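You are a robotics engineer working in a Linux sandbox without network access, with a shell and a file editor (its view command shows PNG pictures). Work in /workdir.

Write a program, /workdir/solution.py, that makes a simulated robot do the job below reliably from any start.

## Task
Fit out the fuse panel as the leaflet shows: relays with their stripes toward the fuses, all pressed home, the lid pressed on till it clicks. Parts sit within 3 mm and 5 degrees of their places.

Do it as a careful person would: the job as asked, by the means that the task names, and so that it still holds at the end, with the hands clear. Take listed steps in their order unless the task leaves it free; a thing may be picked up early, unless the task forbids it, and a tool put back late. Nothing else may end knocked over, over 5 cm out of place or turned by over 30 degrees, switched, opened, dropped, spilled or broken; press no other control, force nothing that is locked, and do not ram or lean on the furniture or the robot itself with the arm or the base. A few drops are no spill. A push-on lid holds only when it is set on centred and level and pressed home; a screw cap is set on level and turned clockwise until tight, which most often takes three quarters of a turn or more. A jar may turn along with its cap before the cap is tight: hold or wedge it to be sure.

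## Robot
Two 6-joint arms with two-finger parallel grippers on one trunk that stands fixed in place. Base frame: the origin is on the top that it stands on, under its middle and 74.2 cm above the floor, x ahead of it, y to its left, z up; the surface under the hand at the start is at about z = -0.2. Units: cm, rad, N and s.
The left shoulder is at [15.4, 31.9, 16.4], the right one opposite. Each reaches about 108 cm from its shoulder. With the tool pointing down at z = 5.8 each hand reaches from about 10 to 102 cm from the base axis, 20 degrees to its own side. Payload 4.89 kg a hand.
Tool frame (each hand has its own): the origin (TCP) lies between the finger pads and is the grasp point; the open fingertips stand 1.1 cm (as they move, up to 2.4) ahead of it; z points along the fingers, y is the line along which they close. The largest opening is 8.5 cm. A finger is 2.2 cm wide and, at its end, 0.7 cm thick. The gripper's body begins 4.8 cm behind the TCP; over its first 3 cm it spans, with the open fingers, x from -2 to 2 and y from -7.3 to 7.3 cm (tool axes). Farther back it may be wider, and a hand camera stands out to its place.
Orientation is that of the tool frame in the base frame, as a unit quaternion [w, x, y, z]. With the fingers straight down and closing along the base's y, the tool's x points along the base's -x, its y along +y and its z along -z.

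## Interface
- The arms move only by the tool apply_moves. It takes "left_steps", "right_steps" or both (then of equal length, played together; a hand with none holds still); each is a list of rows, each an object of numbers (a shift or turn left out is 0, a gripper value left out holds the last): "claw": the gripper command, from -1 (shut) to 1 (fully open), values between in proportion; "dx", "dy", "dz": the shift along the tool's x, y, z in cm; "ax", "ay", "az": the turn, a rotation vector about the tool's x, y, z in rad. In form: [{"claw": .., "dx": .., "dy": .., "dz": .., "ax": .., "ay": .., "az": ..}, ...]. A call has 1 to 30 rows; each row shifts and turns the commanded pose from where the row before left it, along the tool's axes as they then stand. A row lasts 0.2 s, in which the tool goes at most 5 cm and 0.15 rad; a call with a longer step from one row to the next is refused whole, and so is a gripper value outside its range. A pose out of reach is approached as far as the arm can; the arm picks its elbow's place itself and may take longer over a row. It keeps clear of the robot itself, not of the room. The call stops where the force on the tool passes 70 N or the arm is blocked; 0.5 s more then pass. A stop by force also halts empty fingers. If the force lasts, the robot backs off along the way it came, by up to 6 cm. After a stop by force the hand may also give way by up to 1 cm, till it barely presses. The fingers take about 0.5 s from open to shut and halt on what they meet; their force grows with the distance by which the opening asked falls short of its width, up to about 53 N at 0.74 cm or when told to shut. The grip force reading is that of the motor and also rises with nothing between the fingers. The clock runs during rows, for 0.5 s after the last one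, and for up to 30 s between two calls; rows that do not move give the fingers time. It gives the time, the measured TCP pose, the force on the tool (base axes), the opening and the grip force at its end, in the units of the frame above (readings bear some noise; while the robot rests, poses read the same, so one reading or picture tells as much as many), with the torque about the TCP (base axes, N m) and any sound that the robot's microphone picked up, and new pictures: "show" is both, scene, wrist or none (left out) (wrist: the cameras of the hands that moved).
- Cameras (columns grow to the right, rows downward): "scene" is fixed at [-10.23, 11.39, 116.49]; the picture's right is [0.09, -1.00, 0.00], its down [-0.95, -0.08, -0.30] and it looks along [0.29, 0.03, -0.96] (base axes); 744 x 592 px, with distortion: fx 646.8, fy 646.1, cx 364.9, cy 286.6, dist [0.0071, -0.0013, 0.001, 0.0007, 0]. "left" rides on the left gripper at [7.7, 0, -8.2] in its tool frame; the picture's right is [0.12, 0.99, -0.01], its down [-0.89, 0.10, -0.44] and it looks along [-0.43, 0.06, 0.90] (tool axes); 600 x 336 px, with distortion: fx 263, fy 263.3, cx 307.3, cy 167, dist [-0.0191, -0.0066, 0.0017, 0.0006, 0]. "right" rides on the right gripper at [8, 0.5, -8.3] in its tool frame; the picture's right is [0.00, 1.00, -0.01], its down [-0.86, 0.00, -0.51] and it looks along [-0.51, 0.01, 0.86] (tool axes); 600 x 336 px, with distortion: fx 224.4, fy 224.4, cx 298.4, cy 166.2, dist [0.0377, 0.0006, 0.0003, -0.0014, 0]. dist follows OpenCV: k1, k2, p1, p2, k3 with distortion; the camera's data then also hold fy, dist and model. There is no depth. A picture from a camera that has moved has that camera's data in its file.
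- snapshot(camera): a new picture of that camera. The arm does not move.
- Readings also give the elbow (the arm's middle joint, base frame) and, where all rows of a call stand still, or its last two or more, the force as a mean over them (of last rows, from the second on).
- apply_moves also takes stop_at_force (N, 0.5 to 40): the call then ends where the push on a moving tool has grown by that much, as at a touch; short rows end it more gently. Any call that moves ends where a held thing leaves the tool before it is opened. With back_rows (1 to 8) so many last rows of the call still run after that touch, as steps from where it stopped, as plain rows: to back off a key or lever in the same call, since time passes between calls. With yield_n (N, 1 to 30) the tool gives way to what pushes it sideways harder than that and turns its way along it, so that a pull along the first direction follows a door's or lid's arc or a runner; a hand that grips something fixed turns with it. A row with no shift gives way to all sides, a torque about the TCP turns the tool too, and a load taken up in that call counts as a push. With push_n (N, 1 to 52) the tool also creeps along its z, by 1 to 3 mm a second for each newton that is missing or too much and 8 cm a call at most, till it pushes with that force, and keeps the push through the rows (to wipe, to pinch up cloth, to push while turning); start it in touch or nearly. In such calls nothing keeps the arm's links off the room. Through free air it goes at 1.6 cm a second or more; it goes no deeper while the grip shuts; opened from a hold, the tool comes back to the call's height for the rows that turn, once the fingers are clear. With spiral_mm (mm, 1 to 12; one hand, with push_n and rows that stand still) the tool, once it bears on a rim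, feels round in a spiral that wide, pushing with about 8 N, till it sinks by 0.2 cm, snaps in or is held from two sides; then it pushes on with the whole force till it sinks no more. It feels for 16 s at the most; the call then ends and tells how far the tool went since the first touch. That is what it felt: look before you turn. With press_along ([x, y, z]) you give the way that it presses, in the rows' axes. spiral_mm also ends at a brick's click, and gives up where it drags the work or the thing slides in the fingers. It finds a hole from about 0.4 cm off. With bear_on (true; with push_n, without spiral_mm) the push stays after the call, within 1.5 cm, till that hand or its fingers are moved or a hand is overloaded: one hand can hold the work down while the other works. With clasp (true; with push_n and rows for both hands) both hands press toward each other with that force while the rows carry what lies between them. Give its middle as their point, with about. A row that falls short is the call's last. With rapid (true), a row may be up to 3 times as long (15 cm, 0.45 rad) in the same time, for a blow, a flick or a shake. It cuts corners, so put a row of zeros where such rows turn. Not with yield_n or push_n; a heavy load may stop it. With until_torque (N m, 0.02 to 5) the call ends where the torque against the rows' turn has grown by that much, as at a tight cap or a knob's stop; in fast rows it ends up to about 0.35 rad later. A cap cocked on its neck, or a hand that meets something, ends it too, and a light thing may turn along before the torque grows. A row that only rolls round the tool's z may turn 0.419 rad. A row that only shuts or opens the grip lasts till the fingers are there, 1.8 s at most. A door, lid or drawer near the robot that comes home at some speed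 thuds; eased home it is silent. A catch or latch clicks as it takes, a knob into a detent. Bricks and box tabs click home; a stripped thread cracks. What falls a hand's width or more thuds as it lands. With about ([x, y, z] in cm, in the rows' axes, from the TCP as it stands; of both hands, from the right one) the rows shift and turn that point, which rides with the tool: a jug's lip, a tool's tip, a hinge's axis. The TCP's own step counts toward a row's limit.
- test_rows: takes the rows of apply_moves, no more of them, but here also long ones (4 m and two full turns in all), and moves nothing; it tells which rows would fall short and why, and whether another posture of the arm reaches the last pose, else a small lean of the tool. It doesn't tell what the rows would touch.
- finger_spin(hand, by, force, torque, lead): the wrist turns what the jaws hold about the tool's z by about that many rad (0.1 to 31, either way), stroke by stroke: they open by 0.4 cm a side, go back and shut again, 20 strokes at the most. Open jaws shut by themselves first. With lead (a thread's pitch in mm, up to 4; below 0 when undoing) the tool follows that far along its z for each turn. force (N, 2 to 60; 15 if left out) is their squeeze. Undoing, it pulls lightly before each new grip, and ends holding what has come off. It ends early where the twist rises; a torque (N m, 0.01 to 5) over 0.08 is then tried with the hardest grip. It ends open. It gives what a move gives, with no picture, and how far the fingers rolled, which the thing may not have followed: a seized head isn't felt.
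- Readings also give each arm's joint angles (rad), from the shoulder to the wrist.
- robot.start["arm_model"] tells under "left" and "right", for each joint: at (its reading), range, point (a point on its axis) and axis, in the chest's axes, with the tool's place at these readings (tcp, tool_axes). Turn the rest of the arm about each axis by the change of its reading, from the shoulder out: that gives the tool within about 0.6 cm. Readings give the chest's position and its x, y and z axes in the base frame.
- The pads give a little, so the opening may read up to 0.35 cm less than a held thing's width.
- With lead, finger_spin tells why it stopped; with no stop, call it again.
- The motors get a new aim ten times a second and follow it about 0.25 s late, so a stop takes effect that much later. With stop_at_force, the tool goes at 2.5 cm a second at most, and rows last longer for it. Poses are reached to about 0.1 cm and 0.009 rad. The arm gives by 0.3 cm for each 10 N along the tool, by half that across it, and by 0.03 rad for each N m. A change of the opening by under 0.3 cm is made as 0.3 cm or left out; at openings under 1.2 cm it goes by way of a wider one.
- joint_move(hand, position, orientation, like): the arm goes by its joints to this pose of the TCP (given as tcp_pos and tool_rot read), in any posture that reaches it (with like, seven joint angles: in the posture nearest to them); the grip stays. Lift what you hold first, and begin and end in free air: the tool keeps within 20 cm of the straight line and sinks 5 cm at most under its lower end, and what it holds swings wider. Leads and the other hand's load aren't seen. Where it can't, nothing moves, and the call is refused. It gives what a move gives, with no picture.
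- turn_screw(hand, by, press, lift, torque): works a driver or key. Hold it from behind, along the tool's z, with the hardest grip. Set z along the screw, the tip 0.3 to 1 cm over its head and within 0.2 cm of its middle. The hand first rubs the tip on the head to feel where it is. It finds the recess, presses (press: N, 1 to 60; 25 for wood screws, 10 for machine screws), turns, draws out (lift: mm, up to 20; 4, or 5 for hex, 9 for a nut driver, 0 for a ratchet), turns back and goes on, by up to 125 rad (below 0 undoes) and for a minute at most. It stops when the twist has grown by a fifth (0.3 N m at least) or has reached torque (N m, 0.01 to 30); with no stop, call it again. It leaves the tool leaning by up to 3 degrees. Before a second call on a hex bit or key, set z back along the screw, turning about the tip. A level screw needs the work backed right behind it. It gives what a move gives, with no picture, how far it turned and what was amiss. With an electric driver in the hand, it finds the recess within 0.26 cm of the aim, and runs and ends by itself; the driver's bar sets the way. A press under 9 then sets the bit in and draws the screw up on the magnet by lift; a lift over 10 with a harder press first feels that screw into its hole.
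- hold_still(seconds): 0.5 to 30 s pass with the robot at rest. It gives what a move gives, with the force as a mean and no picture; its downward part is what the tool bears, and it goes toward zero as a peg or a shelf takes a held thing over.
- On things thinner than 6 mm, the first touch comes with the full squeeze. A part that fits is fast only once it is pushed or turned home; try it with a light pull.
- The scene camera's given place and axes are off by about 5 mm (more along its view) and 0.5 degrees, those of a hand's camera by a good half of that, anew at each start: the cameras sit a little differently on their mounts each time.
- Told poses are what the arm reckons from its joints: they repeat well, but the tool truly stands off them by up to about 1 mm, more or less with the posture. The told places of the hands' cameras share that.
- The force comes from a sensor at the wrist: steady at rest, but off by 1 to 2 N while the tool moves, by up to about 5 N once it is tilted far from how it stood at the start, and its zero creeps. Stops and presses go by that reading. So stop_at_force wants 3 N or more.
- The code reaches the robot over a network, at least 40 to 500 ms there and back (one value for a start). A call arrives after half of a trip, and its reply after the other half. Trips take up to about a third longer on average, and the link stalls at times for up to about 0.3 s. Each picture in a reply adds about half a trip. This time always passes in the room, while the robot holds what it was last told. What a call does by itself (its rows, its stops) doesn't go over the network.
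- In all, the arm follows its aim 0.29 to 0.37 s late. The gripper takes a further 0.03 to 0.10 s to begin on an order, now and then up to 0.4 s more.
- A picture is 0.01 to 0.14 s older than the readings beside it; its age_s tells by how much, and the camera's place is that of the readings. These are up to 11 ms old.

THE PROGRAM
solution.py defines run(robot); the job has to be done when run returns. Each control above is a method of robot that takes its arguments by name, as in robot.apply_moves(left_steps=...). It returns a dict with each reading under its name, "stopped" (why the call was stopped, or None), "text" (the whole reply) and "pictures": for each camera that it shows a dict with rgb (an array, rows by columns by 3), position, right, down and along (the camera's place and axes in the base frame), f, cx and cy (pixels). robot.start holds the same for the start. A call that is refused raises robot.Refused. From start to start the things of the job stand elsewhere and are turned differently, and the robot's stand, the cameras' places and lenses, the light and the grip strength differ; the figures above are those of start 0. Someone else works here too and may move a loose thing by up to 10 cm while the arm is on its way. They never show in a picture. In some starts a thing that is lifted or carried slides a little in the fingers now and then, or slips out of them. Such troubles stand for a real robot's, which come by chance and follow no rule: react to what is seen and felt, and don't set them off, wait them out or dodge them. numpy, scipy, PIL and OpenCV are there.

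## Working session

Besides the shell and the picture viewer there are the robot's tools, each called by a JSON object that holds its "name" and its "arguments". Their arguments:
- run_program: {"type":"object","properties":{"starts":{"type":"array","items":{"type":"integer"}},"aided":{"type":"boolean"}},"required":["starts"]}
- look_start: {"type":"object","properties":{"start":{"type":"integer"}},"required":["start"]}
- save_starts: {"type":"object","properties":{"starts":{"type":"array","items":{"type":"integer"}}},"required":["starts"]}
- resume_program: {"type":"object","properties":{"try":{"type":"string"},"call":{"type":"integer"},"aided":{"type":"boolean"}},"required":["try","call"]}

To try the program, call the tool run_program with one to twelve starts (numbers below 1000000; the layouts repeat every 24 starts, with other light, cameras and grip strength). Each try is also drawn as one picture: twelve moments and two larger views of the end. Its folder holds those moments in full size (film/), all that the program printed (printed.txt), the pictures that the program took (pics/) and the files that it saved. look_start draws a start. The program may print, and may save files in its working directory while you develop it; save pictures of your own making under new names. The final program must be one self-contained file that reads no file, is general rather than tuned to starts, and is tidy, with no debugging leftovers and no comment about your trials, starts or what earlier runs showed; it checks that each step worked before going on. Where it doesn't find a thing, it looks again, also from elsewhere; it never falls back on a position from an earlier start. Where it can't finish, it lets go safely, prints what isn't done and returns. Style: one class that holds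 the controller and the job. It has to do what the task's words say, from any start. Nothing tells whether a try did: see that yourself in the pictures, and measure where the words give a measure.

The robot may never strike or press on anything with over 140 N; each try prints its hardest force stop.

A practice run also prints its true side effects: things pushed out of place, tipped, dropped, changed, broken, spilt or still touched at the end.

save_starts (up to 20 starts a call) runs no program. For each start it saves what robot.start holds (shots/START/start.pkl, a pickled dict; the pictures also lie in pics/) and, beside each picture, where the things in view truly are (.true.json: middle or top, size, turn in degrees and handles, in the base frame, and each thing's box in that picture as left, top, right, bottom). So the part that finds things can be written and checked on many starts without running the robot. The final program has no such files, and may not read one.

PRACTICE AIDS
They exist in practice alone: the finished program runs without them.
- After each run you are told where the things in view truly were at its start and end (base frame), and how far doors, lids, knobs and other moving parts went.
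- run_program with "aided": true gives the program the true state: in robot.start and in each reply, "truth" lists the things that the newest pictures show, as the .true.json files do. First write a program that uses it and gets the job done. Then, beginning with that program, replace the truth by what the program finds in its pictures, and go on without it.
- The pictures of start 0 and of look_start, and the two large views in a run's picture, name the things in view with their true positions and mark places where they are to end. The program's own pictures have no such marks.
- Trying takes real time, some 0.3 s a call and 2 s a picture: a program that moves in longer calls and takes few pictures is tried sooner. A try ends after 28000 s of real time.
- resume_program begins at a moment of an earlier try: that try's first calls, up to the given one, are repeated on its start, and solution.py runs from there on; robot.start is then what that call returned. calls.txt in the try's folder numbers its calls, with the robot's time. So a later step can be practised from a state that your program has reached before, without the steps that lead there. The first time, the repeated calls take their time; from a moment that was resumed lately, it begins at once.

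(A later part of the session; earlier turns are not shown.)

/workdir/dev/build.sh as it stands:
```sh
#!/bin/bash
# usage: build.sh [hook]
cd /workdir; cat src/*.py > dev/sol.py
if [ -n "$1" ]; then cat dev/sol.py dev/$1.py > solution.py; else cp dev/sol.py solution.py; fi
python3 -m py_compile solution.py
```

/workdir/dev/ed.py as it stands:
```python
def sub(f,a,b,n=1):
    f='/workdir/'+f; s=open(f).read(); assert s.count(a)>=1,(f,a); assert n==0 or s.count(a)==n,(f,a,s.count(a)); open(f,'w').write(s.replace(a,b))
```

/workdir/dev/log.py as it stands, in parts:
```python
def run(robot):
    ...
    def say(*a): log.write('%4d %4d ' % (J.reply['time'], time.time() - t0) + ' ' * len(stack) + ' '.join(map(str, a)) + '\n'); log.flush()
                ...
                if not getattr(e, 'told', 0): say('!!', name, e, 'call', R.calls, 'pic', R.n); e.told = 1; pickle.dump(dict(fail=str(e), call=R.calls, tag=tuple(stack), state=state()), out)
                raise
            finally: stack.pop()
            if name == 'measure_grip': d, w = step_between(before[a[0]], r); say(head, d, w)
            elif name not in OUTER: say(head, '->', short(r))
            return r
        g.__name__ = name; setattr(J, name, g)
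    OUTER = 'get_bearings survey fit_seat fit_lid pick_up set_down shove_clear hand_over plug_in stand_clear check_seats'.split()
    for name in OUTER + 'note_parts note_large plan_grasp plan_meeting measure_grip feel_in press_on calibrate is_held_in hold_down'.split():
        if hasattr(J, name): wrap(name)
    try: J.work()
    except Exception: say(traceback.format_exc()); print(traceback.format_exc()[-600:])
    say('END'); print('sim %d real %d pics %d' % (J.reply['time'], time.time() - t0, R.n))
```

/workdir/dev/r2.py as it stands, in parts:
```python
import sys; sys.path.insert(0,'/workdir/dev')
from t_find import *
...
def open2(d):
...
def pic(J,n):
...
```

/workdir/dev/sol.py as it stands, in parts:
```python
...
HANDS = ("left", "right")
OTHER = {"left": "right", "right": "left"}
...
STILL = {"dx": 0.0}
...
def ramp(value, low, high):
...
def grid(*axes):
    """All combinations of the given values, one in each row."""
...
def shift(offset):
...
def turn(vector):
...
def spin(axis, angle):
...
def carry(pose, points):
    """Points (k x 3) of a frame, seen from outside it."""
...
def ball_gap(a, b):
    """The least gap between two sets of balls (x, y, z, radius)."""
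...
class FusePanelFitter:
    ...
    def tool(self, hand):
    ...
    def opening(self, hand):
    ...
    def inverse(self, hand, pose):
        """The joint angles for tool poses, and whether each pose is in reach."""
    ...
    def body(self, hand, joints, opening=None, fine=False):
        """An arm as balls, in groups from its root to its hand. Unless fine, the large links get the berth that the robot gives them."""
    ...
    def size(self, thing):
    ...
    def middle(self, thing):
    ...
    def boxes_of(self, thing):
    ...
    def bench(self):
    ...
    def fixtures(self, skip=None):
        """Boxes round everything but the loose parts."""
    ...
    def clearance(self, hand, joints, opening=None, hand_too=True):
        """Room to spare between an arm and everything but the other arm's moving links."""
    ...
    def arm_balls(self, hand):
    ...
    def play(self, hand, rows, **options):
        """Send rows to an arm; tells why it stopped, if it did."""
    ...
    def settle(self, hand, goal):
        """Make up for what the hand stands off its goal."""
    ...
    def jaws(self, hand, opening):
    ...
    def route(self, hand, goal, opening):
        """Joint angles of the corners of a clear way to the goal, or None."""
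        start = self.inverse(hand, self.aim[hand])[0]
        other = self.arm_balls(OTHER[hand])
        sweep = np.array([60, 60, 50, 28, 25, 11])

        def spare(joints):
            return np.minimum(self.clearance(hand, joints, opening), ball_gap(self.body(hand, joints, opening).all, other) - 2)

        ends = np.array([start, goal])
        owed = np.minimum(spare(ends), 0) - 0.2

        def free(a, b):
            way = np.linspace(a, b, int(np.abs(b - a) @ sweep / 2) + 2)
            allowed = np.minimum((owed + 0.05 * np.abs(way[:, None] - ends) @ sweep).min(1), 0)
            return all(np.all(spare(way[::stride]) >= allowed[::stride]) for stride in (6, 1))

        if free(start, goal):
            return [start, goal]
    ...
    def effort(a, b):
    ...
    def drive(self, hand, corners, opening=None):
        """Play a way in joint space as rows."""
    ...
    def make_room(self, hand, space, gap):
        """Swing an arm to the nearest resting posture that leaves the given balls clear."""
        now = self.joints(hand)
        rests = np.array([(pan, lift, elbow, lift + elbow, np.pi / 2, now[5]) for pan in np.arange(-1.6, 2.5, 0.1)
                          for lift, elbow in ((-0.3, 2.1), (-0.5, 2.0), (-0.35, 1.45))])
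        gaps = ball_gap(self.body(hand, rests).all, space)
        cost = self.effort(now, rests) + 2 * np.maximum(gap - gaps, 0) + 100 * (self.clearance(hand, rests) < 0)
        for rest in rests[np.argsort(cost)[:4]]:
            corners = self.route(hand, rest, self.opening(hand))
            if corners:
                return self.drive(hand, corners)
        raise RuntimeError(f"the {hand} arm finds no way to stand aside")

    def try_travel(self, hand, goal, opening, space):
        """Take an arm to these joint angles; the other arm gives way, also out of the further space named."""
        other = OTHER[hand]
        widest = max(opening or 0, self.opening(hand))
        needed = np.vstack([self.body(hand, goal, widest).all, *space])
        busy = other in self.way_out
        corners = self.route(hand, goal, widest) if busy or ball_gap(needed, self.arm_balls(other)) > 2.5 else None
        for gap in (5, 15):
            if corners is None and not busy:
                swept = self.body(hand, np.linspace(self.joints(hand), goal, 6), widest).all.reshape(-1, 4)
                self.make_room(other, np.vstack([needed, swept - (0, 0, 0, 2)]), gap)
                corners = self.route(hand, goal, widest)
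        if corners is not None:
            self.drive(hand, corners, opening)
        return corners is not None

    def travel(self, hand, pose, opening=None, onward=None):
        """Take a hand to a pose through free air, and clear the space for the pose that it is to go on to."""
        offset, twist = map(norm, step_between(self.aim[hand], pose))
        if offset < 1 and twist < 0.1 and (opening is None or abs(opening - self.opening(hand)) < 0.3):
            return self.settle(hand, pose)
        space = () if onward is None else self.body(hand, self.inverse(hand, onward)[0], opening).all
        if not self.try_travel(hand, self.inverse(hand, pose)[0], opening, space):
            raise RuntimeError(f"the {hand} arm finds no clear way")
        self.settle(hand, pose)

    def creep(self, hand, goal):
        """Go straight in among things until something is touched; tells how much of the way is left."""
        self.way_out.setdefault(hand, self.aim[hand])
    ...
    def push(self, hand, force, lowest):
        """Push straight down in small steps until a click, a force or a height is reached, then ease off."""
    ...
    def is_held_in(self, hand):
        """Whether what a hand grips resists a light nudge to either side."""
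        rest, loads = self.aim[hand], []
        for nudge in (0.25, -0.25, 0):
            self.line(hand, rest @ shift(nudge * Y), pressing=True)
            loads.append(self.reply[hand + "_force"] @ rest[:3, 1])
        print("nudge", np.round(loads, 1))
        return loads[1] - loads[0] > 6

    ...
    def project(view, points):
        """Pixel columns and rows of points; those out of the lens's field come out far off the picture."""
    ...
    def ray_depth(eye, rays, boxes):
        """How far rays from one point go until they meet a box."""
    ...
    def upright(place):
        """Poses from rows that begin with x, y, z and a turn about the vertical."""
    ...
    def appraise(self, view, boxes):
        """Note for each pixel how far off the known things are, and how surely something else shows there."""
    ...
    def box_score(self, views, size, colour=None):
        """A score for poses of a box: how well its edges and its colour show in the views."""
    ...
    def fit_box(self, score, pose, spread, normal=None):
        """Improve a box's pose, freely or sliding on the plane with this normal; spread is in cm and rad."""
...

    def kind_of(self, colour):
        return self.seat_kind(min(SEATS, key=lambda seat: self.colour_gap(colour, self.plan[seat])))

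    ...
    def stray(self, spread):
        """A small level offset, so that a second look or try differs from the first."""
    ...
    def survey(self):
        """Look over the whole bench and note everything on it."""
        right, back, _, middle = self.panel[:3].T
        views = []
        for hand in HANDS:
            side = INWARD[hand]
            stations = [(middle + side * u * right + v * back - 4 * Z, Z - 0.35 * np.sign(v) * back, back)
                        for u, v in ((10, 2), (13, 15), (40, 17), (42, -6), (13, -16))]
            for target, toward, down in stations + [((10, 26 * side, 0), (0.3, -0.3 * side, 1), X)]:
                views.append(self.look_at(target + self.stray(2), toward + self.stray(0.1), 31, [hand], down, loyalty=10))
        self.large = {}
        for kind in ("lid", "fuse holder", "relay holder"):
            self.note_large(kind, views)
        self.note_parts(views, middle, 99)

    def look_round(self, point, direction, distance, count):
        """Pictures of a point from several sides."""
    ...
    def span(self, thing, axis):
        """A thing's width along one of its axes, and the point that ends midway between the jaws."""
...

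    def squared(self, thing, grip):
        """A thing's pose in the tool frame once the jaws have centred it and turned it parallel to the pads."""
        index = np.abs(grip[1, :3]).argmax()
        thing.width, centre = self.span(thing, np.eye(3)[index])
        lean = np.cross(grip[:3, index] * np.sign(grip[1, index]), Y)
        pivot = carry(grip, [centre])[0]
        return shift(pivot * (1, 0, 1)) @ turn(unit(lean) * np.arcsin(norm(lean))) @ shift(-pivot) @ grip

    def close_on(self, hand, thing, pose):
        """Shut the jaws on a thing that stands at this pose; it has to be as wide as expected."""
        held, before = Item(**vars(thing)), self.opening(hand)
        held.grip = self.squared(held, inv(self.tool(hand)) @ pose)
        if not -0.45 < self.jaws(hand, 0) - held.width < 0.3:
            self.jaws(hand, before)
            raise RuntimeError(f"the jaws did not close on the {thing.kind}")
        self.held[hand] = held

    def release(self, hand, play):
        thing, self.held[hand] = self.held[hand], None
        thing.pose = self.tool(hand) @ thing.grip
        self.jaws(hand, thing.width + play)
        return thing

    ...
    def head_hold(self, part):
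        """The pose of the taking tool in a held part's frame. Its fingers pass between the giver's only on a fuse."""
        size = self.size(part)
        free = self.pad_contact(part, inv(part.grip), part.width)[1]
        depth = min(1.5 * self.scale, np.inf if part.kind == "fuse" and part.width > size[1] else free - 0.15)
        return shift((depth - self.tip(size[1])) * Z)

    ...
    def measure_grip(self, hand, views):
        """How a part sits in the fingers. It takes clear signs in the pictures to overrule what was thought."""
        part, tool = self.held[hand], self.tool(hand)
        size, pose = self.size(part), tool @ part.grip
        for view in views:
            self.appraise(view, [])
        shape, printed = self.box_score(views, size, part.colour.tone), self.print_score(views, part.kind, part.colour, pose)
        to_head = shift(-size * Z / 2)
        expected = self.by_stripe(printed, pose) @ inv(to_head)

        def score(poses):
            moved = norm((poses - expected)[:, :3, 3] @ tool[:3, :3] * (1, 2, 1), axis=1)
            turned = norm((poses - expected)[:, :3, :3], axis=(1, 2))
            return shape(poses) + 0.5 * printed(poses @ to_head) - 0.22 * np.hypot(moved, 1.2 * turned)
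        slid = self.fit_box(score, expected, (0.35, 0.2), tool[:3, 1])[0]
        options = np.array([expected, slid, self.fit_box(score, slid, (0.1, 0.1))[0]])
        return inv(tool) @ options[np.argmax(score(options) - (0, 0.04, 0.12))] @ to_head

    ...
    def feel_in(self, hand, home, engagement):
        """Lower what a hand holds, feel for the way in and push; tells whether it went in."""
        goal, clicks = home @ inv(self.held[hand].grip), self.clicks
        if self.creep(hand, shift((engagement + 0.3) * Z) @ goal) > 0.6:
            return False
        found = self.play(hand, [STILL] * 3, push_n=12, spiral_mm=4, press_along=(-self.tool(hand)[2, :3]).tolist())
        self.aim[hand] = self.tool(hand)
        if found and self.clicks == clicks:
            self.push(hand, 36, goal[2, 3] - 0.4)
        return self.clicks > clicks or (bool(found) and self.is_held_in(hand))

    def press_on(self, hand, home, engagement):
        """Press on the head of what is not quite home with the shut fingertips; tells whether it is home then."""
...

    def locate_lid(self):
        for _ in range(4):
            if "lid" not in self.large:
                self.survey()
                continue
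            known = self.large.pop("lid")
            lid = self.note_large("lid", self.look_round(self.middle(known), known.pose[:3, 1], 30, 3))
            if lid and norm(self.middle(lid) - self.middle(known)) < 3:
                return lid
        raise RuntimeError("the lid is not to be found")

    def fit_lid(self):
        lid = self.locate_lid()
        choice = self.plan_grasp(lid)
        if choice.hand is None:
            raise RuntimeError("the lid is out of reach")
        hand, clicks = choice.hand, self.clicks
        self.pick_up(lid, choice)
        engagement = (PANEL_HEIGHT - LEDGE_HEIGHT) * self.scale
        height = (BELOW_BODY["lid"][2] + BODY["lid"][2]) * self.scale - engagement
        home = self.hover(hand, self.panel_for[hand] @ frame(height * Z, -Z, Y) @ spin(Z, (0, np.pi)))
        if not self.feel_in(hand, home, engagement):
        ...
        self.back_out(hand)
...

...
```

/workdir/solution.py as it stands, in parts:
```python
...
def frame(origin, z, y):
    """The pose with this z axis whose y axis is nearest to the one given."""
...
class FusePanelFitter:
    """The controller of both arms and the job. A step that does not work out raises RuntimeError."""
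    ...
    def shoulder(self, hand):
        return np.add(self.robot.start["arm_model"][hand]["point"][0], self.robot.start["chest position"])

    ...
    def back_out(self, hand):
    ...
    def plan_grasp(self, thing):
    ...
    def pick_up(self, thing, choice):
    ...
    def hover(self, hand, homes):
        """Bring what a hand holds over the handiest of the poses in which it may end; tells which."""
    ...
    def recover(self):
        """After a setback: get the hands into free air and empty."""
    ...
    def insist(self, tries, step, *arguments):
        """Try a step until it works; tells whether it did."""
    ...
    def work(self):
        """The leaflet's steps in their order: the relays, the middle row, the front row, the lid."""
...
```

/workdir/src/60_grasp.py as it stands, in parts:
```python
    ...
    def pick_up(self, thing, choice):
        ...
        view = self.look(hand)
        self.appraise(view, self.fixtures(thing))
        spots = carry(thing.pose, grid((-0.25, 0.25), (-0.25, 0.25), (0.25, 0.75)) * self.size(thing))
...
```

View /workdir/tmp/a.png

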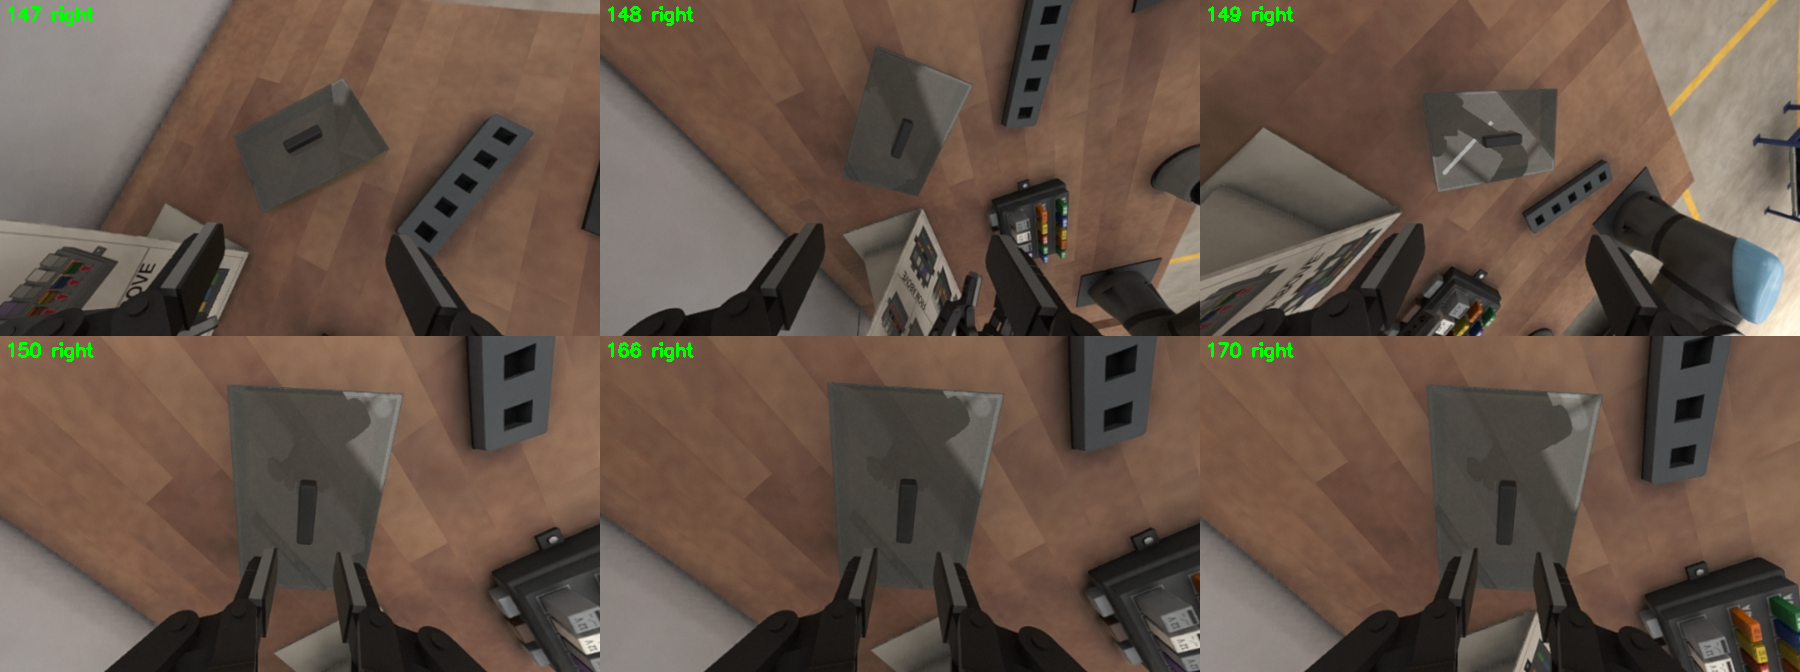

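```bash
cd /workdir; sed -n 1,32p src/40_panel.py; ls dev; sed -n 1,25p dev/probe*.py 2>/dev/null | cut -c1-200 | head -30
```

```text
    # ------------------------------------------------------------------ the panel

    @staticmethod
    def seat_kind(seat):
        return "fuse" if seat[0] else "relay"

    def seat_pose(self, seat, hand=None):
        """The pose of a part that is pressed home in this seat, as the given hand reckons it."""
        row, column = seat
        head = np.array([(column - 2) * PITCH, ROWS[row], BODY[self.seat_kind(seat)][2]]) * self.scale
        return self.panel_for.get(hand, self.panel) @ frame(head, -Z, Y)

    def outline_points(self):
        """Points on the white outlines of the sockets at scale 1, and the direction across the line at each."""
        points, across = [], []
        for row, column in SEATS:
            width, height = OUTLINE[self.seat_kind((row, column))]
            middle = np.array([(column - 2) * PITCH, ROWS[row], 0])
            for side, share in product((-0.5, 0.5), (-0.25, 0.25)):
                points += [middle + (share * width, side * height, 0), middle + (side * width, share * (height - 1), 0)]
                across += [Y, X]
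        return np.array(points), np.array(across)

    def climb(self, score, start, spread, rounds=14, count=150):
        """Maximise a score over parameter rows by drawing ever closer round the best ones."""
        best, spread = np.array(start, float), np.array(spread, float)
        for _ in range(rounds):
            trials = best + self.random.normal(size=(count, len(best))) * spread
            trials[0] = best
            elite = trials[np.argsort(-score(trials))[:count // 12]]
            spread = 0.45 * spread + 0.45 * np.sqrt(np.mean((elite - best) ** 2, 0))
ba0.py
base.py
build.sh
caps.py
collect.py
crop.py
dry.py
ed.py
forces.py
kin.py
log.py
mont.py
off.py
probe.py
r2.py
show.py
sol.py
spirals.py
t_bound.py
t_close.py
t_col.py
t_find.py
t_grasp.py
t_grip.py
t_grip_sum.py
t_head.py
t_head2.py
t_probe.py
t_probe2.py
t_probe3.py
t_short.py
t_shove.py
vis.py


def run(robot):
    import pickle, re, time
    J = FusePanelFitter(robot); rnd = np.random.default_rng(int(abs(robot.start['left_tcp_pos'][0]) * 100)); out = []; t0 = time.time()
    plates = [box(shift(J.shoulder(k) * (1, 1, 0)), -Z, (20, 20, 2)) for k in HANDS]
    def gaps(h, q):
        a = J.body(h, q); o = J.body(OTHER[h], J.joints(OTHER[h])); end = np.concatenate([a.knuckle, a.wrist, a.hand], -2)
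        oend = np.concatenate([o.forearm, o.knuckle, o.wrist], -2)
        return np.stack([ball_gap(a.hand, o.root), ball_gap(a.hand, a.root), ball_gap(a.all, J.mast()), (box_distance(a.hand[..., :3], plates) - a.hand[..., 3]).min(-1) + 1.5,
                         ball_gap(a.hand, o.hand) + 1.5, ball_gap(a.hand, a.forearm), ball_gap(a.all, oend), ball_gap(np.concatenate([a.knuckle, a.wrist], -2), np.vstack([o.root, o.hand])),
                         ball_gap(np.concatenate([a.knuckle, a.wrist], -2), a.root)], -1)
    for h in HANDS: J.line(h, shift(max(45 - J.aim[h][2, 3], 0) * Z) @ J.aim[h])
    for h, pan, w, opan in [('right', 0.6, 4.5, -1.2), ('right', -0.5, 1.5, -0.3), ('left', -0.3, 4.5, -0.2), ('left', 0.6, 8.5, -0.8)]:
        o = OTHER[h]
        J.try_travel(o, np.array([opan, -0.35, 1.6, 1.25, 1.57, 0]), w); J.try_travel(h, np.array([pan, -0.1, 1.4, 1.3, 1.57, 0]), w)
        q0 = J.joints(h); count = np.zeros(9); want = np.array([50, 40, 30, 10, 20, 15, 15, 15, 10])
        for it in range(12):
            n = 3000
            P = frame(rnd.uniform((-12, -65, 0), (50, 65, 25 if it % 3 else 70), (n, 3)), -Z + rnd.normal(size=(n, 3)) * (0.35 if it % 2 else 0.8), rnd.normal(size=(n, 3)))
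            D = unit(rnd.normal(size=(n, 3)) + 0.7 * Z)
            Q, ok = J.inverse(h, shift(D[:, None] * np.array([0, 4, 8.4])[:, None]) @ P[:, None]); ok = ok.all(1) & (np.ptp(Q, axis=1).max(1) < 0.6)
            P, D, Q = P[ok], D[ok], Q[ok]; g = gaps(h, Q[:, 0]); ok = (g.min(1) < 0) & (g.min(1) > -2) & (count < want)[g.argmin(1)]
            P, D, Q, g = P[ok], D[ok], Q[ok], g[ok]
            if not len(P): continue
```

```bash
cd /workdir; cp -r src old/src_018; python3 - <<'E'
import sys; sys.path.insert(0,'dev')
from ed import sub
# other arm
sub('src/20_motion.py','''        ends = np.array([start, goal])
''','''        if ball_gap(self.body(hand, goal, opening).all, other) < 0.8:
            return None
        ends = np.array([start, goal])
''')
sub('src/20_motion.py','''        """Swing an arm to the nearest resting posture that leaves the given balls clear."""''','''        """Swing an arm to the nearest resting posture that leaves the given balls clear; tells whether it could."""''')
sub('src/20_motion.py','''        gaps = ball_gap(self.body(hand, rests).all, space)
        cost = self.effort(now, rests) + 2 * np.maximum(gap - gaps, 0) + 100 * (self.clearance(hand, rests) < 0)
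        for rest in rests[np.argsort(cost)[:4]]:
            corners = self.route(hand, rest, self.opening(hand))
            if corners:
                return self.drive(hand, corners)
        raise RuntimeError(f"the {hand} arm finds no way to stand aside")
''','''        rests = rests[(self.clearance(hand, rests) > 0) & (ball_gap(self.body(hand, rests).all, self.arm_balls(OTHER[hand])) > 3)]
        cost = self.effort(now, rests) + 2 * np.maximum(gap - ball_gap(self.body(hand, rests).all, space), 0)
        for rest in rests[np.argsort(cost)[:4]]:
            corners = self.route(hand, rest, self.opening(hand))
            if corners:
                self.drive(hand, corners)
                return True
        return False
''')
sub('src/20_motion.py','''                self.make_room(other, np.vstack([needed, swept - (0, 0, 0, 2)]), gap)
                corners = self.route(hand, goal, widest)
''','''                if self.make_room(other, np.vstack([needed, swept - (0, 0, 0, 2)]), gap):
                    corners = self.route(hand, goal, widest)
''')
sub('src/20_motion.py','''        space = () if onward is None else self.body(hand, self.inverse(hand, onward)[0], opening).all
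        if not self.try_travel(hand, self.inverse(hand, pose)[0], opening, space):
            raise RuntimeError(f"the {hand} arm finds no clear way")
        self.settle(hand, pose)
''','''        space = () if onward is None else self.body(hand, self.inverse(hand, onward)[0], opening).all
        for _ in range(2):
            if self.try_travel(hand, self.inverse(hand, pose)[0], opening, space):
                return self.settle(hand, pose)
            self.make_room(hand, self.arm_balls(OTHER[hand]), 15)
        raise RuntimeError(f"the {hand} arm finds no clear way")
''')
# jaws
s=open('src/60_grasp.py').read()
a=s.index('    def squared('); b=s.index('    def release(')
s=s[:a]+'''    def close_on(self, hand, thing, pose):
        """Shut the jaws on a thing at this pose. They centre it, and turn it parallel to the pads unless they stay wider than it is."""
        grip, before = inv(self.tool(hand)) @ pose, self.opening(hand)
        axis = np.eye(3)[np.abs(grip[1, :3]).argmax()]
        lean = np.cross(grip[:3, :3] @ axis * np.sign(grip[1, :3] @ axis), Y)
        (span, centre), width = self.span(thing, axis), self.jaws(hand, 0)
        if not self.size(thing) @ axis - 0.45 < width < span + 0.3 + 2 * norm(lean):
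            self.jaws(hand, before)
            raise RuntimeError(f"the jaws did not close on the {thing.kind}")
        pivot = carry(grip, [centre])[0]
        grip = shift(pivot * (1, 0, 1)) @ turn(lean * ramp(width - span, 0.3, 0.1)) @ shift(-pivot) @ grip
        self.held[hand] = Item(**{**vars(thing), "grip": grip, "width": width})

'''+s[b:]
open('src/60_grasp.py','w').write(s)
sub('src/70_pass.py','part.width > size[1] else','part.width > 2 * size[1] else')
# lid finder
sub('src/50_things.py','''    def kind_of(self, colour):''','''    def patch_score(self, views, size, centre):
        """A score for poses of a large box: how well it covers what is unknown round a point, and no bare bench."""
        samples = []
        for view in views:
            eye, rays = view.pose[:3, 3], self.rays[view.hand][::5, ::5] @ view.pose[:3, :3].T
            telling = (self.ray_depth(eye, rays, [self.bench()]) < view.depth[::5, ::5]) & (norm(np.cross(rays, centre - eye), axis=-1) < 21)
            samples.append((eye, rays[telling], view.layers[::5, ::5, 3][telling] - 0.5))
        return lambda poses: np.array([sum(odd @ (self.ray_depth(eye, rays, [(pose, size / 2)]) < 999) for eye, rays, odd in samples) for pose in poses])

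    def find_lid(self, views, place):
        """The lid near a place, or None. After a fall it may lie aslant on something."""
        for view in views:
            self.appraise(view, self.fixtures())
        (to_handle, handle), (to_shell, shell) = self.boxes_of(Item(kind="lid", pose=np.eye(4)))
        covers, rim, grip = self.patch_score(views, 2 * shell, place), self.box_score(views, 2 * shell), self.box_score(views, 2 * handle)

        def score(poses):
            return rim(poses) + 0.5 * grip(poses @ inv(to_shell) @ to_handle)
        level = self.upright(grid(*np.add.outer(place[:2], np.arange(-9, 10, 3)), self.table + shell[2], np.arange(0, np.pi, 0.32))) @ spin(X, np.pi)
        start, fits = level[covers(level).argmax()], []
        for normal in (Z, None, None, None):
            rough = self.fit_box(covers, start, (1.5, 0.15), normal)[0]
            pose, quality = self.fit_box(score, self.fit_box(score, rough, (0.5, 0.05), normal)[0], (0.15, 0.015), normal)
            fits.append(Item(kind="lid", pose=pose @ inv(to_shell), quality=quality - 0.05 * (normal is None), failures=0))
        lid = max(fits, key=lambda fit: fit.quality)
        return lid if lid.quality > 0.4 else None

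    def kind_of(self, colour):''')
s=open('src/80_job.py').read()
a=s.index('    def locate_lid('); b=s.index('    def fit_lid(')
s=s[:a]+s[b:]
open('src/80_job.py','w').write(s)
open('src/55_survey.py','a').write('''
    def locate_lid(self):
        """The lid, just seen from close by."""
        for _ in range(4):
            if "lid" not in self.large and self.lost_at is None:
                self.survey()
                self.lost_at = self.panel[:3, 3]
            place = self.middle(self.large.pop("lid")) if "lid" in self.large else self.lost_at
            place, self.lost_at = np.append(place[:2], self.table + 5), None
            lid = self.find_lid(self.look_round(place, self.stray(1), 30, 4), place)
            if lid:
                self.large["lid"] = lid
                if norm((self.middle(lid) - place)[:2]) < 6:
                    return lid
        raise RuntimeError("the lid is not to be found")
''')
sub('src/80_job.py','''        if self.creep(hand, shift((engagement + 0.3) * Z) @ goal) > 0.6:
            return False
        found = self.play(hand, [STILL] * 3, push_n=12, spiral_mm=4, press_along=(-self.tool(hand)[2, :3]).tolist())
        self.aim[hand] = self.tool(hand)
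        if found and self.clicks == clicks:
            self.push(hand, 36, goal[2, 3] - 0.4)
        return self.clicks > clicks or (bool(found) and self.is_held_in(hand))
''','''        if self.creep(hand, shift((engagement + 0.3) * Z) @ goal) > 0.6:
            return False
        caught = self.play(hand, [STILL] * 3, push_n=12, spiral_mm=4, press_along=(-self.tool(hand)[2, :3]).tolist())
        self.aim[hand] = self.tool(hand)
        entered = bool(caught) or (self.tool(hand) - goal)[2, 3] < engagement / 2
        if entered and self.clicks == clicks:
            self.push(hand, 36, goal[2, 3] - 0.4)
        return self.clicks > clicks or (entered and self.is_held_in(hand))
''')
sub('src/80_job.py','''        for hand in HANDS:
            self.make_room(hand, over_panel, 5)
''','''        if not all([self.make_room(hand, over_panel, 5) for hand in HANDS]):
            raise RuntimeError("an arm finds no way to stand aside")
''')
sub('src/20_motion.py','''        print("nudge", np.round(loads, 1))
''','')
E
sed -n 32,42p src/40_panel.py; grep -h -B3 -A8 'feel_in.*1.3[0-9] -> True' runs/018_start{46,44}/log.txt | cut -c1-170 | tail -32; grep -n "squared" dev/*.py | grep -v sol.py
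```

```text
            spread = 0.45 * spread + 0.45 * np.sqrt(np.mean((elite - best) ** 2, 0))
            best = np.average(elite, 0, np.linspace(1, 0.1, len(elite)) ** 2)
        return best, float(score(best[None])[0])

    @staticmethod
    def upright(place):
        """Poses from rows that begin with x, y, z and a turn about the vertical."""
        return shift(place[..., :3]) @ spin(Z, place[..., 3])

    def outline_score(self, view, blur):
        """A score for rows of x, y, z, turn and scale: how well the outlines meet bright lines in the picture."""
1643 1476   *call 826 left {}  None [23.79, 8.03, 9.34] F [-4.1, 5.8, 38.1] w 1.56 []
1649 1481    nudge [-2.3  6.2  0.8]
1649 1481   is_held_in left -> True
1649 1481  feel_in left [23.8   8.05  8.38] 1.35 -> True
1654 1485   *call 834 left {'stop_at_force': 6} the force on the tool changed by as much as was asked; the c None [23.8, 7.99, 10.86] F [-1.1, 1.0, 4.2] w 0.0 []
1656 1486   *call 835 left {}  None [23.82, 7.99, 10.85] F [-2.7, 3.0, 14.4] w 0.0 []
1657 1488   *call 836 left {}  None [23.83, 8.0, 10.83] F [-4.3, 3.0, 27.8] w 0.0 []
1659 1489   *call 837 left {}  None [23.82, 7.99, 10.82] F [-4.3, 5.9, 38.5] w 0.0 []
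1660 1490   *call 838 left {}  snap [23.76, 8.03, 10.73] F [-4.7, 6.3, 46.8] w 0.0 []
1664 1492  press_on left [23.8   8.05  8.38] 1.35 -> True
1664 1492 stand_clear  call 840 pic 180
1668 1494 END
--
1473 1328  plan_grasp lid[ 34.9 -20.8   5.2] q0.64  -> right c0.4 o3.3
1473 1328  pick_up lid[ 34.9 -20.8   5.2] q0.64  right c0.4 o3.3 call 714 pic 171
1494 1351   *call 724 right {'push_n': 12, 'spiral_mm': 4} it sank and bears again, or is held from two sides; the comm snap [28.52, 13.47, 9.49] F [-0.7, -0.5, -2.7] w 1
1498 1351  feel_in right [28.52 13.44  8.6 ] 1.32 -> True
1501 1353 stand_clear  call 726 pic 172
1504 1355 END
```

```bash
cd /workdir; cat > dev/resume.py <<'E'
"""resume.py RUN PIC BODYFILE : builds solution.py = sol + log hook that restores the state of that picture and runs BODYFILE"""
import sys,base64,zlib,subprocess,textwrap; sys.path.insert(0,'/workdir/dev')
subprocess.run(['/workdir/dev/build.sh'])
from r2 import *
J=open2(sys.argv[1]); st=dict(J.pics[int(sys.argv[2])]['state']); st.pop('reply'); st.pop('aim')
s0=J.robot.start; base={'arm_model':s0['arm_model'],'chest position':s0['chest position']}
blob=base64.b64encode(zlib.compress(pickle.dumps((st,base)))).decode()
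h=open('/workdir/dev/log.py').read()
h=h.replace("    J = FusePanelFitter(robot);","""    import base64, zlib
    st, base = pickle.loads(zlib.decompress(base64.b64decode('%s')))
    fake = dict(position=[0, 0, 0], along=[0, 0, 1], down=[0, 1, 0])
    robot.start.update(base, pictures={k: fake for k in HANDS})
    J = FusePanelFitter(robot); vars(J).update(st);"""%blob)
h=h.replace("    try: J.work()\n","    try:\n"+textwrap.indent(open(sys.argv[3]).read(),'        '))
open('/workdir/dev/_res.py','w').write(h); subprocess.run(['/workdir/dev/build.sh','_res'])
E
cat > dev/b_lid.py <<'E'
J.set = lambda: None
for off, yaw in (((9, 0), 0.2), ((3, 2), 0.15), ((14, -5), -0.5), ((0.6, 0.3), 0.02), ((5, -6), 1.0)):
    try:
        lid = J.locate_lid(); c = J.plan_grasp(lid); say('LID', lid.pose[:3, 3], lid.pose[:3, 2], lid.quality)
        J.pick_up(lid, c); h = c.hand
        home = J.panel @ frame((*off, 5.5), -Z, Y) @ spin(Z, (yaw, yaw + np.pi))
        home = J.hover(h, home); J.creep(h, shift(-1 * Z) @ home @ inv(J.held[h].grip))
        J.release(h, 5); J.back_out(h); J.lost_at = home[:3, 3] + J.stray(4)
    except RuntimeError as e:
        say('ERR', e); J.recover()
J.insist(4, J.fit_lid); J.insist(2, J.stand_clear)
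E
sed -i "s/note_parts note_large plan_grasp/note_parts find_lid plan_grasp/" dev/log.py
python3 dev/resume.py 41 147 dev/b_lid.py; python3 - <<'E'
import sys,time; sys.path.insert(0,'/workdir/dev')
from r2 import *
np.set_printoptions(precision=2,suppress=True,linewidth=200)
for s in '41 27 43 46'.split():
    J=open2(s); n=[r['n'] for r in J.pics if r['tag']==('fit_lid',)][0]
    V=[pic(J,i) for i in (n,n+1,n+2)]; T=[t for v in V for t in v.truth if t['name']=='panel lid'][0]; t0=time.time()
    lid=J.find_lid(V,np.array(T['centre'])+(3,-2,2)); print(s,T['centre'],T.get('turn',T.get('yaw')),lid.pose[:3,3],np.degrees(np.arctan2(*lid.pose[1::-1,0])).round(1),lid.pose[:3,2],'%.2f %.1fs'%(lid.quality,time.time()-t0))
print(T)
E
```

```text
41 [49.9, -28.8, 2.8] -129.0 [ 49.85 -28.7    5.68] 50.9 [ 0. -0. -1.] 0.80 4.8s
27 [42.2, -24.0, 2.3] -78.0 [ 42.14 -24.     5.53] 101.6 [ 0.  0. -1.] 0.86 4.8s
43 [47.4, -21.6, 2.7] -81.0 [ 47.52 -21.51   5.9 ] 98.5 [ 0.  0. -1.] 0.87 4.7s
46 [42.6, -24.2, 2.5] -116.0 [ 42.66 -24.18   5.57] 63.9 [ 0.01 -0.01 -1.  ] 0.78 5.9s
{'name': 'panel lid', 'centre': [42.6, -24.2, 2.5], 'size': [20.1, 13.8, 6.6], 'yaw': -116.0, 'tilt': 0, 'foot_top_z': [-0.8, 5.8]}
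```

```bash
cd /workdir; python3 - <<'E'
import sys; sys.path.insert(0,'dev')
from ed import sub
sub('src/50_things.py','''            fits.append(Item(kind="lid", pose=pose @ inv(to_shell), quality=quality - 0.05 * (normal is None), failures=0))
''','''            if normal is Z or pose[2, 3] > start[2, 3] + 0.5:
                fits.append(Item(kind="lid", pose=pose @ inv(to_shell), quality=quality, failures=0))
''')
E
python3 dev/resume.py 41 147 dev/b_lid.py
```

```text
(no output)
```

{"name": "resume_program", "arguments": {"try": "018_start41", "call": 733, "aided": true}}

```text
start 41: the program ran to its end; ended at 1825 s after 142 calls; force stops 0; side effects: none; picture: runs/019_start41/film.png
truly, at the start (base frame, cm): blade fuse middle [14.9, 17.2, 0.1], turned 137.0 degrees; blade fuse middle [42.8, 31.4, 0.1], turned -51.0 degrees; blade fuse middle [21.4, 15.7, 0.1], turned 121.0 degrees; blade fuse middle [43.3, 20.7, 0.1], turned -89.0 degrees; blade fuse middle [18.0, -0.7, 0.1], turned 114.0 degrees; blade fuse middle [34.9, 49.3, 0.1], turned -93.0 degrees; blade fuse middle [45.0, 13.0, 0.1], turned -93.0 degrees; blade fuse middle [44.1, 0.2, 0.1], turned 159.0 degrees; blade fuse middle [34.8, 16.8, 0.1], turned -8.0 degrees; cube relay middle [16.1, -9.2, 0.9], turned 169.0 degrees; cube relay middle [34.7, -17.6, 0.9], turned 163.0 degrees; cube relay middle [13.0, -15.0, 0.9], turned -55.0 degrees; cube relay middle [43.7, -7.3, 0.9], turned -30.0 degrees; panel lid middle [49.9, -28.8, 2.8], turned -129.0 degrees; fuse panel leaflet middle [59.9, 9.7, 12.3], turned -88.0 degrees; relay holder middle [28.7, -32.3, 0.6], turned -106.0 degrees
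truly, at the end (base frame, cm): blade fuse middle [30.1, -1.0, 3.9], turned 92.0 degrees; blade fuse middle [26.3, 2.3, 3.9], turned -88.0 degrees; blade fuse middle [26.1, 9.4, 3.8], turned 92.0 degrees; blade fuse middle [26.5, -4.7, 3.8], turned -88.0 degrees; blade fuse middle [29.9, 6.0, 3.8], turned 92.0 degrees; blade fuse middle [30.2, -4.5, 3.8], turned 92.0 degrees; blade fuse middle [26.2, 5.8, 3.8], turned -88.0 degrees; blade fuse middle [30.0, 2.5, 3.8], turned -88.0 degrees; blade fuse middle [26.4, -1.2, 3.8], turned 92.0 degrees; blade fuse middle [29.8, 9.5, 3.8], turned 92.0 degrees; cube relay middle [34.0, 9.7, 4.1], turned -88.0 degrees; cube relay middle [34.4, -0.9, 4.1], turned -88.0 degrees; cube relay middle [34.1, 6.1, 4.1], turned -88.0 degrees; cube relay middle [34.3, 2.6, 4.2], turned -88.0 degrees; cube relay middle [34.5, -4.5, 4.2], turned -88.0 degrees; panel lid middle [32.2, -1.7, 6.4], turned -94.0 degrees
fit_lid[]: the lid is no longer where it was
fit_lid[]: the lid is no longer where it was
fit_lid[]: the lid is no longer where it was
fit_lid[]: the lid is no longer where it was
sim 1824 real 271 pics 57
```

```bash
cd /workdir; grep -v -E 'pick_up lid|plan_grasp' runs/019_start41/log.txt | cut -c1-150; cat > dev/t_lid.py <<'E'
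import sys,time; sys.path.insert(0,'/workdir/dev')
from r2 import *
import re
np.set_printoptions(precision=2,suppress=True,linewidth=200)
J=open2(sys.argv[1]); ims=[]
for l in open(sys.argv[1]+'/log.txt'):
    if 'find_lid' not in l: continue
    N=eval(re.search(r'pics(\[[^\]]*\])',l).group(1)); place=np.array(re.findall(r'\[([^\]]*)\]',l)[1].split(),float)
    if len(sys.argv)>2 and str(N[0]) not in sys.argv[2:]: continue
    V=[pic(J,i) for i in N]; T=[t for v in V for t in v.truth if t['name']=='panel lid'][0]
    lid=J.find_lid(V,place)
    print(N[0],T['centre'],T['yaw'],T['tilt'],lid and (carry(lid.pose,[3.4*J.scale*Z])[0],round(np.degrees(np.arctan2(*lid.pose[1::-1,0]))),round(np.degrees(np.arccos(min(1,-lid.pose[2,2])))),round(lid.quality,2)))
    for v in V:
        im=v.picture['rgb'][...,::-1].copy()
        for P,half in J.boxes_of(lid) if lid else []:
            C=grid(*[(-1,1)]*3); q=np.int32(J.project(v,carry(P,C*half)))
            for p in q: cv2.circle(im,tuple(map(int,p)),1,(0,255,255),-1)
        ims.append(im[:260,130:470])
cv2.imwrite('/workdir/tmp/a.png',np.vstack([np.hstack(ims[i:i+4]) for i in range(0,len(ims),4)]))
E
```

```text
1516    0 survey  call 0 pic 0
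1564   43  note_parts pics[0, 1, 2, 3, 4, 5, 6, 7, 8, 9, 10, 11] [30.32  2.5   3.44] 99 -> []
1585   63 find_lid pics[12, 13, 14, 15] [ 49.97 -28.6    4.73] -> lid[ 49.8 -28.7   5.1] q0.74 
1585   63 LID [ 49.8  -28.74   6.03] [ 0. -0. -1.] 0.7383068347180594
1604   75  *call 41 right {} the held thing left the tool; the commanded pose is now the  None [49.8, -28.66, 14.0] F [0.0, 0.3, 0.0] w 0.0 []
1605   75  !! pick_up the lid slipped out of the fingers call 41 pic 17
1605   75 ERR the lid slipped out of the fingers
1619   92 find_lid pics[17, 18, 19, 20] [ 49.8  -28.66   4.73] -> lid[ 49.6 -28.5   5.1] q0.74 
1619   92 LID [ 49.56 -28.5    6.03] [ 0. -0. -1.] 0.7428524454021133
1645  113 *call 60 right {'stop_at_force': 6} the force on the tool changed by as much as was asked; the c None [32.52, -0.35, 13.06] F [0.2, 0.5, -1.
1665  131 find_lid pics[22, 23, 24, 25] [34.99 -3.6   4.73] -> lid[32.5 -2.   8.3] q0.69 
1665  132 LID [32.67 -2.16  9.18] [-0.17  0.19 -0.97] 0.6877160312655002
1677  138  !! pick_up the lid is no longer where it was call 73 pic 27
1677  138 ERR the lid is no longer where it was
1690  154 find_lid pics[27, 28, 29, 30] [32.51 -1.99  4.73] -> lid[32.5 -2.   8.3] q0.62 
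1690  155 LID [32.66 -2.15  9.18] [-0.17  0.18 -0.97] 0.6224385279814385
1701  161  !! pick_up the lid is no longer where it was call 83 pic 32
1701  161 ERR the lid is no longer where it was
1716  178 find_lid pics[32, 33, 34, 35] [32.51 -1.99  4.73] -> lid[32.5 -2.   8.3] q0.61 
1716  178 LID [32.7  -2.16  9.24] [-0.17  0.19 -0.97] 0.6060142116177688
1724  183  !! pick_up the lid is no longer where it was call 93 pic 37
1724  183 ERR the lid is no longer where it was
1724  183 fit_lid  call 93 pic 37
1741  200  find_lid pics[37, 38, 39, 40] [32.54 -1.98  4.73] -> lid[32.5 -2.   8.4] q0.63 
1750  205   !! pick_up the lid is no longer where it was call 105 pic 42
1750  205 fit_lid  call 105 pic 42
1762  220  find_lid pics[42, 43, 44, 45] [32.48 -1.97  4.73] -> lid[32.6 -2.   8.4] q0.67 
1773  226   !! pick_up the lid is no longer where it was call 117 pic 47
1773  226 fit_lid  call 117 pic 47
1785  241  find_lid pics[47, 48, 49, 50] [32.57 -1.98  4.73] -> lid[32.5 -2.   8.4] q0.65 
1795  247   !! pick_up the lid is no longer where it was call 128 pic 52
1795  247 fit_lid  call 128 pic 52
1808  262  find_lid pics[52, 53, 54, 55] [32.55 -2.03  4.73] -> lid[32.4 -2.   8.4] q0.63 
1819  269   !! pick_up the lid is no longer where it was call 140 pic 57
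1819  269 stand_clear  call 140 pic 57
1824  271 END
```

```bash
cd /workdir; python3 - <<'E'
import sys; sys.path.insert(0,'dev')
from ed import sub
sub('src/60_grasp.py','self.appraise(view, self.fixtures(thing))','self.appraise(view, [])')
E
sed -i 's/^J.set = .*/J.lost_at = J.panel[:3, 3]/; s/((9, 0), 0.2), ((3, 2), 0.15), /((9, 0), 0.2), /' dev/b_lid.py; python3 dev/resume.py runs/019_start41 27 dev/b_lid.py; head -3 runs/019_start41/calls.txt; tail -1 runs/019_start41/calls.txt
```

```text
1 1.6 s apply_moves
2 3.5 s apply_moves
3 6.4 s apply_moves
875 1824.8 s apply_moves
```

{"name": "resume_program", "arguments": {"try": "019_start41", "call": 875, "aided": true}}

```text
start 41: the program ran to its end; ended at 2141 s after 136 calls; force stops 0; side effects: none; picture: runs/020_start41/film.png
truly, at the start (base frame, cm): blade fuse middle [14.9, 17.2, 0.1], turned 137.0 degrees; blade fuse middle [42.8, 31.4, 0.1], turned -51.0 degrees; blade fuse middle [21.4, 15.7, 0.1], turned 121.0 degrees; blade fuse middle [43.3, 20.7, 0.1], turned -89.0 degrees; blade fuse middle [18.0, -0.7, 0.1], turned 114.0 degrees; blade fuse middle [34.9, 49.3, 0.1], turned -93.0 degrees; blade fuse middle [45.0, 13.0, 0.1], turned -93.0 degrees; blade fuse middle [44.1, 0.2, 0.1], turned 159.0 degrees; blade fuse middle [34.8, 16.8, 0.1], turned -8.0 degrees; cube relay middle [16.1, -9.2, 0.9], turned 169.0 degrees; cube relay middle [34.7, -17.6, 0.9], turned 163.0 degrees; cube relay middle [13.0, -15.0, 0.9], turned -55.0 degrees; cube relay middle [43.7, -7.3, 0.9], turned -30.0 degrees; panel lid middle [49.9, -28.8, 2.8], turned -129.0 degrees; fuse panel leaflet middle [59.9, 9.7, 12.3], turned -88.0 degrees; relay holder middle [28.7, -32.3,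 0.6], turned -106.0 degrees
truly, at the end (base frame, cm): blade fuse middle [30.1, -1.1, 3.9], turned 92.0 degrees; blade fuse middle [26.3, 2.3, 3.9], turned -88.0 degrees; blade fuse middle [26.1, 9.4, 3.8], turned 92.0 degrees; blade fuse middle [26.5, -4.7, 3.8], turned -88.0 degrees; blade fuse middle [29.9, 6.0, 3.8], turned 92.0 degrees; blade fuse middle [30.2, -4.5, 3.8], turned 92.0 degrees; blade fuse middle [26.2, 5.9, 3.8], turned -88.0 degrees; blade fuse middle [30.0, 2.5, 3.8], turned -88.0 degrees; blade fuse middle [26.4, -1.2, 3.8], turned 92.0 degrees; blade fuse middle [29.8, 9.5, 3.8], turned 92.0 degrees; cube relay middle [34.0, 9.7, 4.1], turned -89.0 degrees; cube relay middle [34.4, -0.9, 4.1], turned -88.0 degrees; cube relay middle [34.1, 6.1, 4.1], turned -88.0 degrees; cube relay middle [34.3, 2.6, 4.1], turned -88.0 degrees; cube relay middle [34.5, -4.4, 4.1], turned -87.0 degrees; panel lid middle [30.4, 2.5, 5.2], turned 92.0 degrees
fit_lid[]: the lid slipped out of the fingers
sim 2140 real 278 pics 30
```

```bash
cd /workdir; grep -v -E 'pick_up lid|plan_grasp|find_lid' runs/020_start41/log.txt | sed 's/the force on the tool changed by as much as was asked; the c/touch/' | cut -c1-150; python3 dev/t_lid.py runs/020_start41
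```

```text
1838   17 LID [32.52 -2.32  9.34] [-0.16  0.19 -0.97] 0.60961358511926
1863   34 *call 19 left {'stop_at_force': 6} touch None [30.64, -6.13, 12.92] F [1.2, 0.2, -0.2] w 1.48 []
1881   53 LID [29.29 -6.81  8.77] [ 0.13  0.27 -0.95] 0.6854666265490923
1894   62  *call 33 right {'stop_at_force': 6} touch None [29.22, -6.33, 9.86] F [-0.2, 0.4, 1.0] w 3.33 []
1906   71 *call 38 right {'stop_at_force': 6} touch None [25.39, -10.97, 12.67] F [-0.3, 1.5, -1.2] w 1.48 []
1925   89 LID [24.58 -9.8   8.04] [ 0.37  0.27 -0.89] 0.7131152814417443
1948  108 *call 56 left {'stop_at_force': 6} touch None [30.61, 2.07, 10.6] F [-0.1, -0.2, -0.7] w 1.48 []
1973  130 LID [30.66  1.84  9.23] [-0.03  0.04 -1.  ] 0.6775502768208451
1998  148 *call 77 left {'stop_at_force': 6} touch None [24.48, -2.75, 12.8] F [1.0, -0.3, -0.7] w 1.48 []
2004  151 fit_lid  call 79 pic 20
2039  184   *call 95 right {'stop_at_force': 6} touch None [24.81, -3.95, 10.03] F [-0.4, 0.5, 0.9] w 3.33 []
2048  192  *call 99 right {} the held thing left the tool; the commanded pose is now the  None [30.05, 1.42, 16.39] F [-0.3, -0.7, 0.1] w 0.0 []
2051  192  !! fit_lid the lid slipped out of the fingers call 99 pic 25
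2051  192 fit_lid  call 99 pic 25
2091  250   *call 117 right {'push_n': 12, 'spiral_mm': 4}  None [30.39, 2.52, 9.27] F [0.8, 0.3, 6.6] w 1.52 [[0.02, -0.04, 0.0]]
2109  252   *call 118 right {}  None [30.4, 2.54, 9.26] F [-1.8, -2.0, 20.6] w 1.52 []
2111  254   *call 119 right {}  None [30.4, 2.56, 9.25] F [-3.1, -4.5, 27.7] w 1.52 []
2113  255   *call 120 right {}  None [30.39, 2.56, 9.25] F [-2.3, -0.6, 35.1] w 1.52 []
2117  260    *call 123 right {}  None [30.4, 2.56, 9.26] F [-8.6, -4.6, 11.0] w 1.52 []
2120  262   is_held_in right -> True
2120  262  feel_in right [30.33  2.5   8.44] 1.30 -> True
2125  267   *call 128 right {'stop_at_force': 6} touch None [30.33, 2.52, 10.91] F [-0.6, 0.4, 1.4] w 0.0 []
2129  270   *call 130 right {}  None [30.36, 2.54, 10.88] F [-1.8, -3.4, 23.0] w 0.0 []
2130  271   *call 131 right {}  None [30.36, 2.55, 10.87] F [-3.5, -5.2, 32.9] w 0.0 []
2132  273   *call 132 right {}  snap [30.34, 2.49, 10.75] F [-4.7, -5.2, 43.2] w 0.0 []
2136  276  press_on right [30.33  2.5   8.44] 1.30 -> True
2136  276 stand_clear  call 134 pic 30
2140  278 END
0 [32.0, -1.9, 6.4] -92.0 14 (array([32.03, -1.72,  6.29]), 88, 14, 0.61)
5 [29.7, -6.1, 6.0] -94.0 17 (array([29.68, -5.95,  5.77]), 86, 17, 0.69)
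10 [25.8, -9.1, 5.4] -54.0 27 (array([25.75, -8.96,  5.23]), 126, 27, 0.71)
15 [30.6, 1.9, 6.3] -89.0 2 (array([30.56,  1.96,  6.09]), 91, 3, 0.68)
20 [25.6, -3.6, 6.2] -151.0 22 (array([25.56, -3.55,  5.99]), 29, 22, 0.64)
25 [29.1, 0.8, 7.9] 116.0 10 (array([29.1 ,  0.87,  7.67]), 116, 10, 0.71)
```

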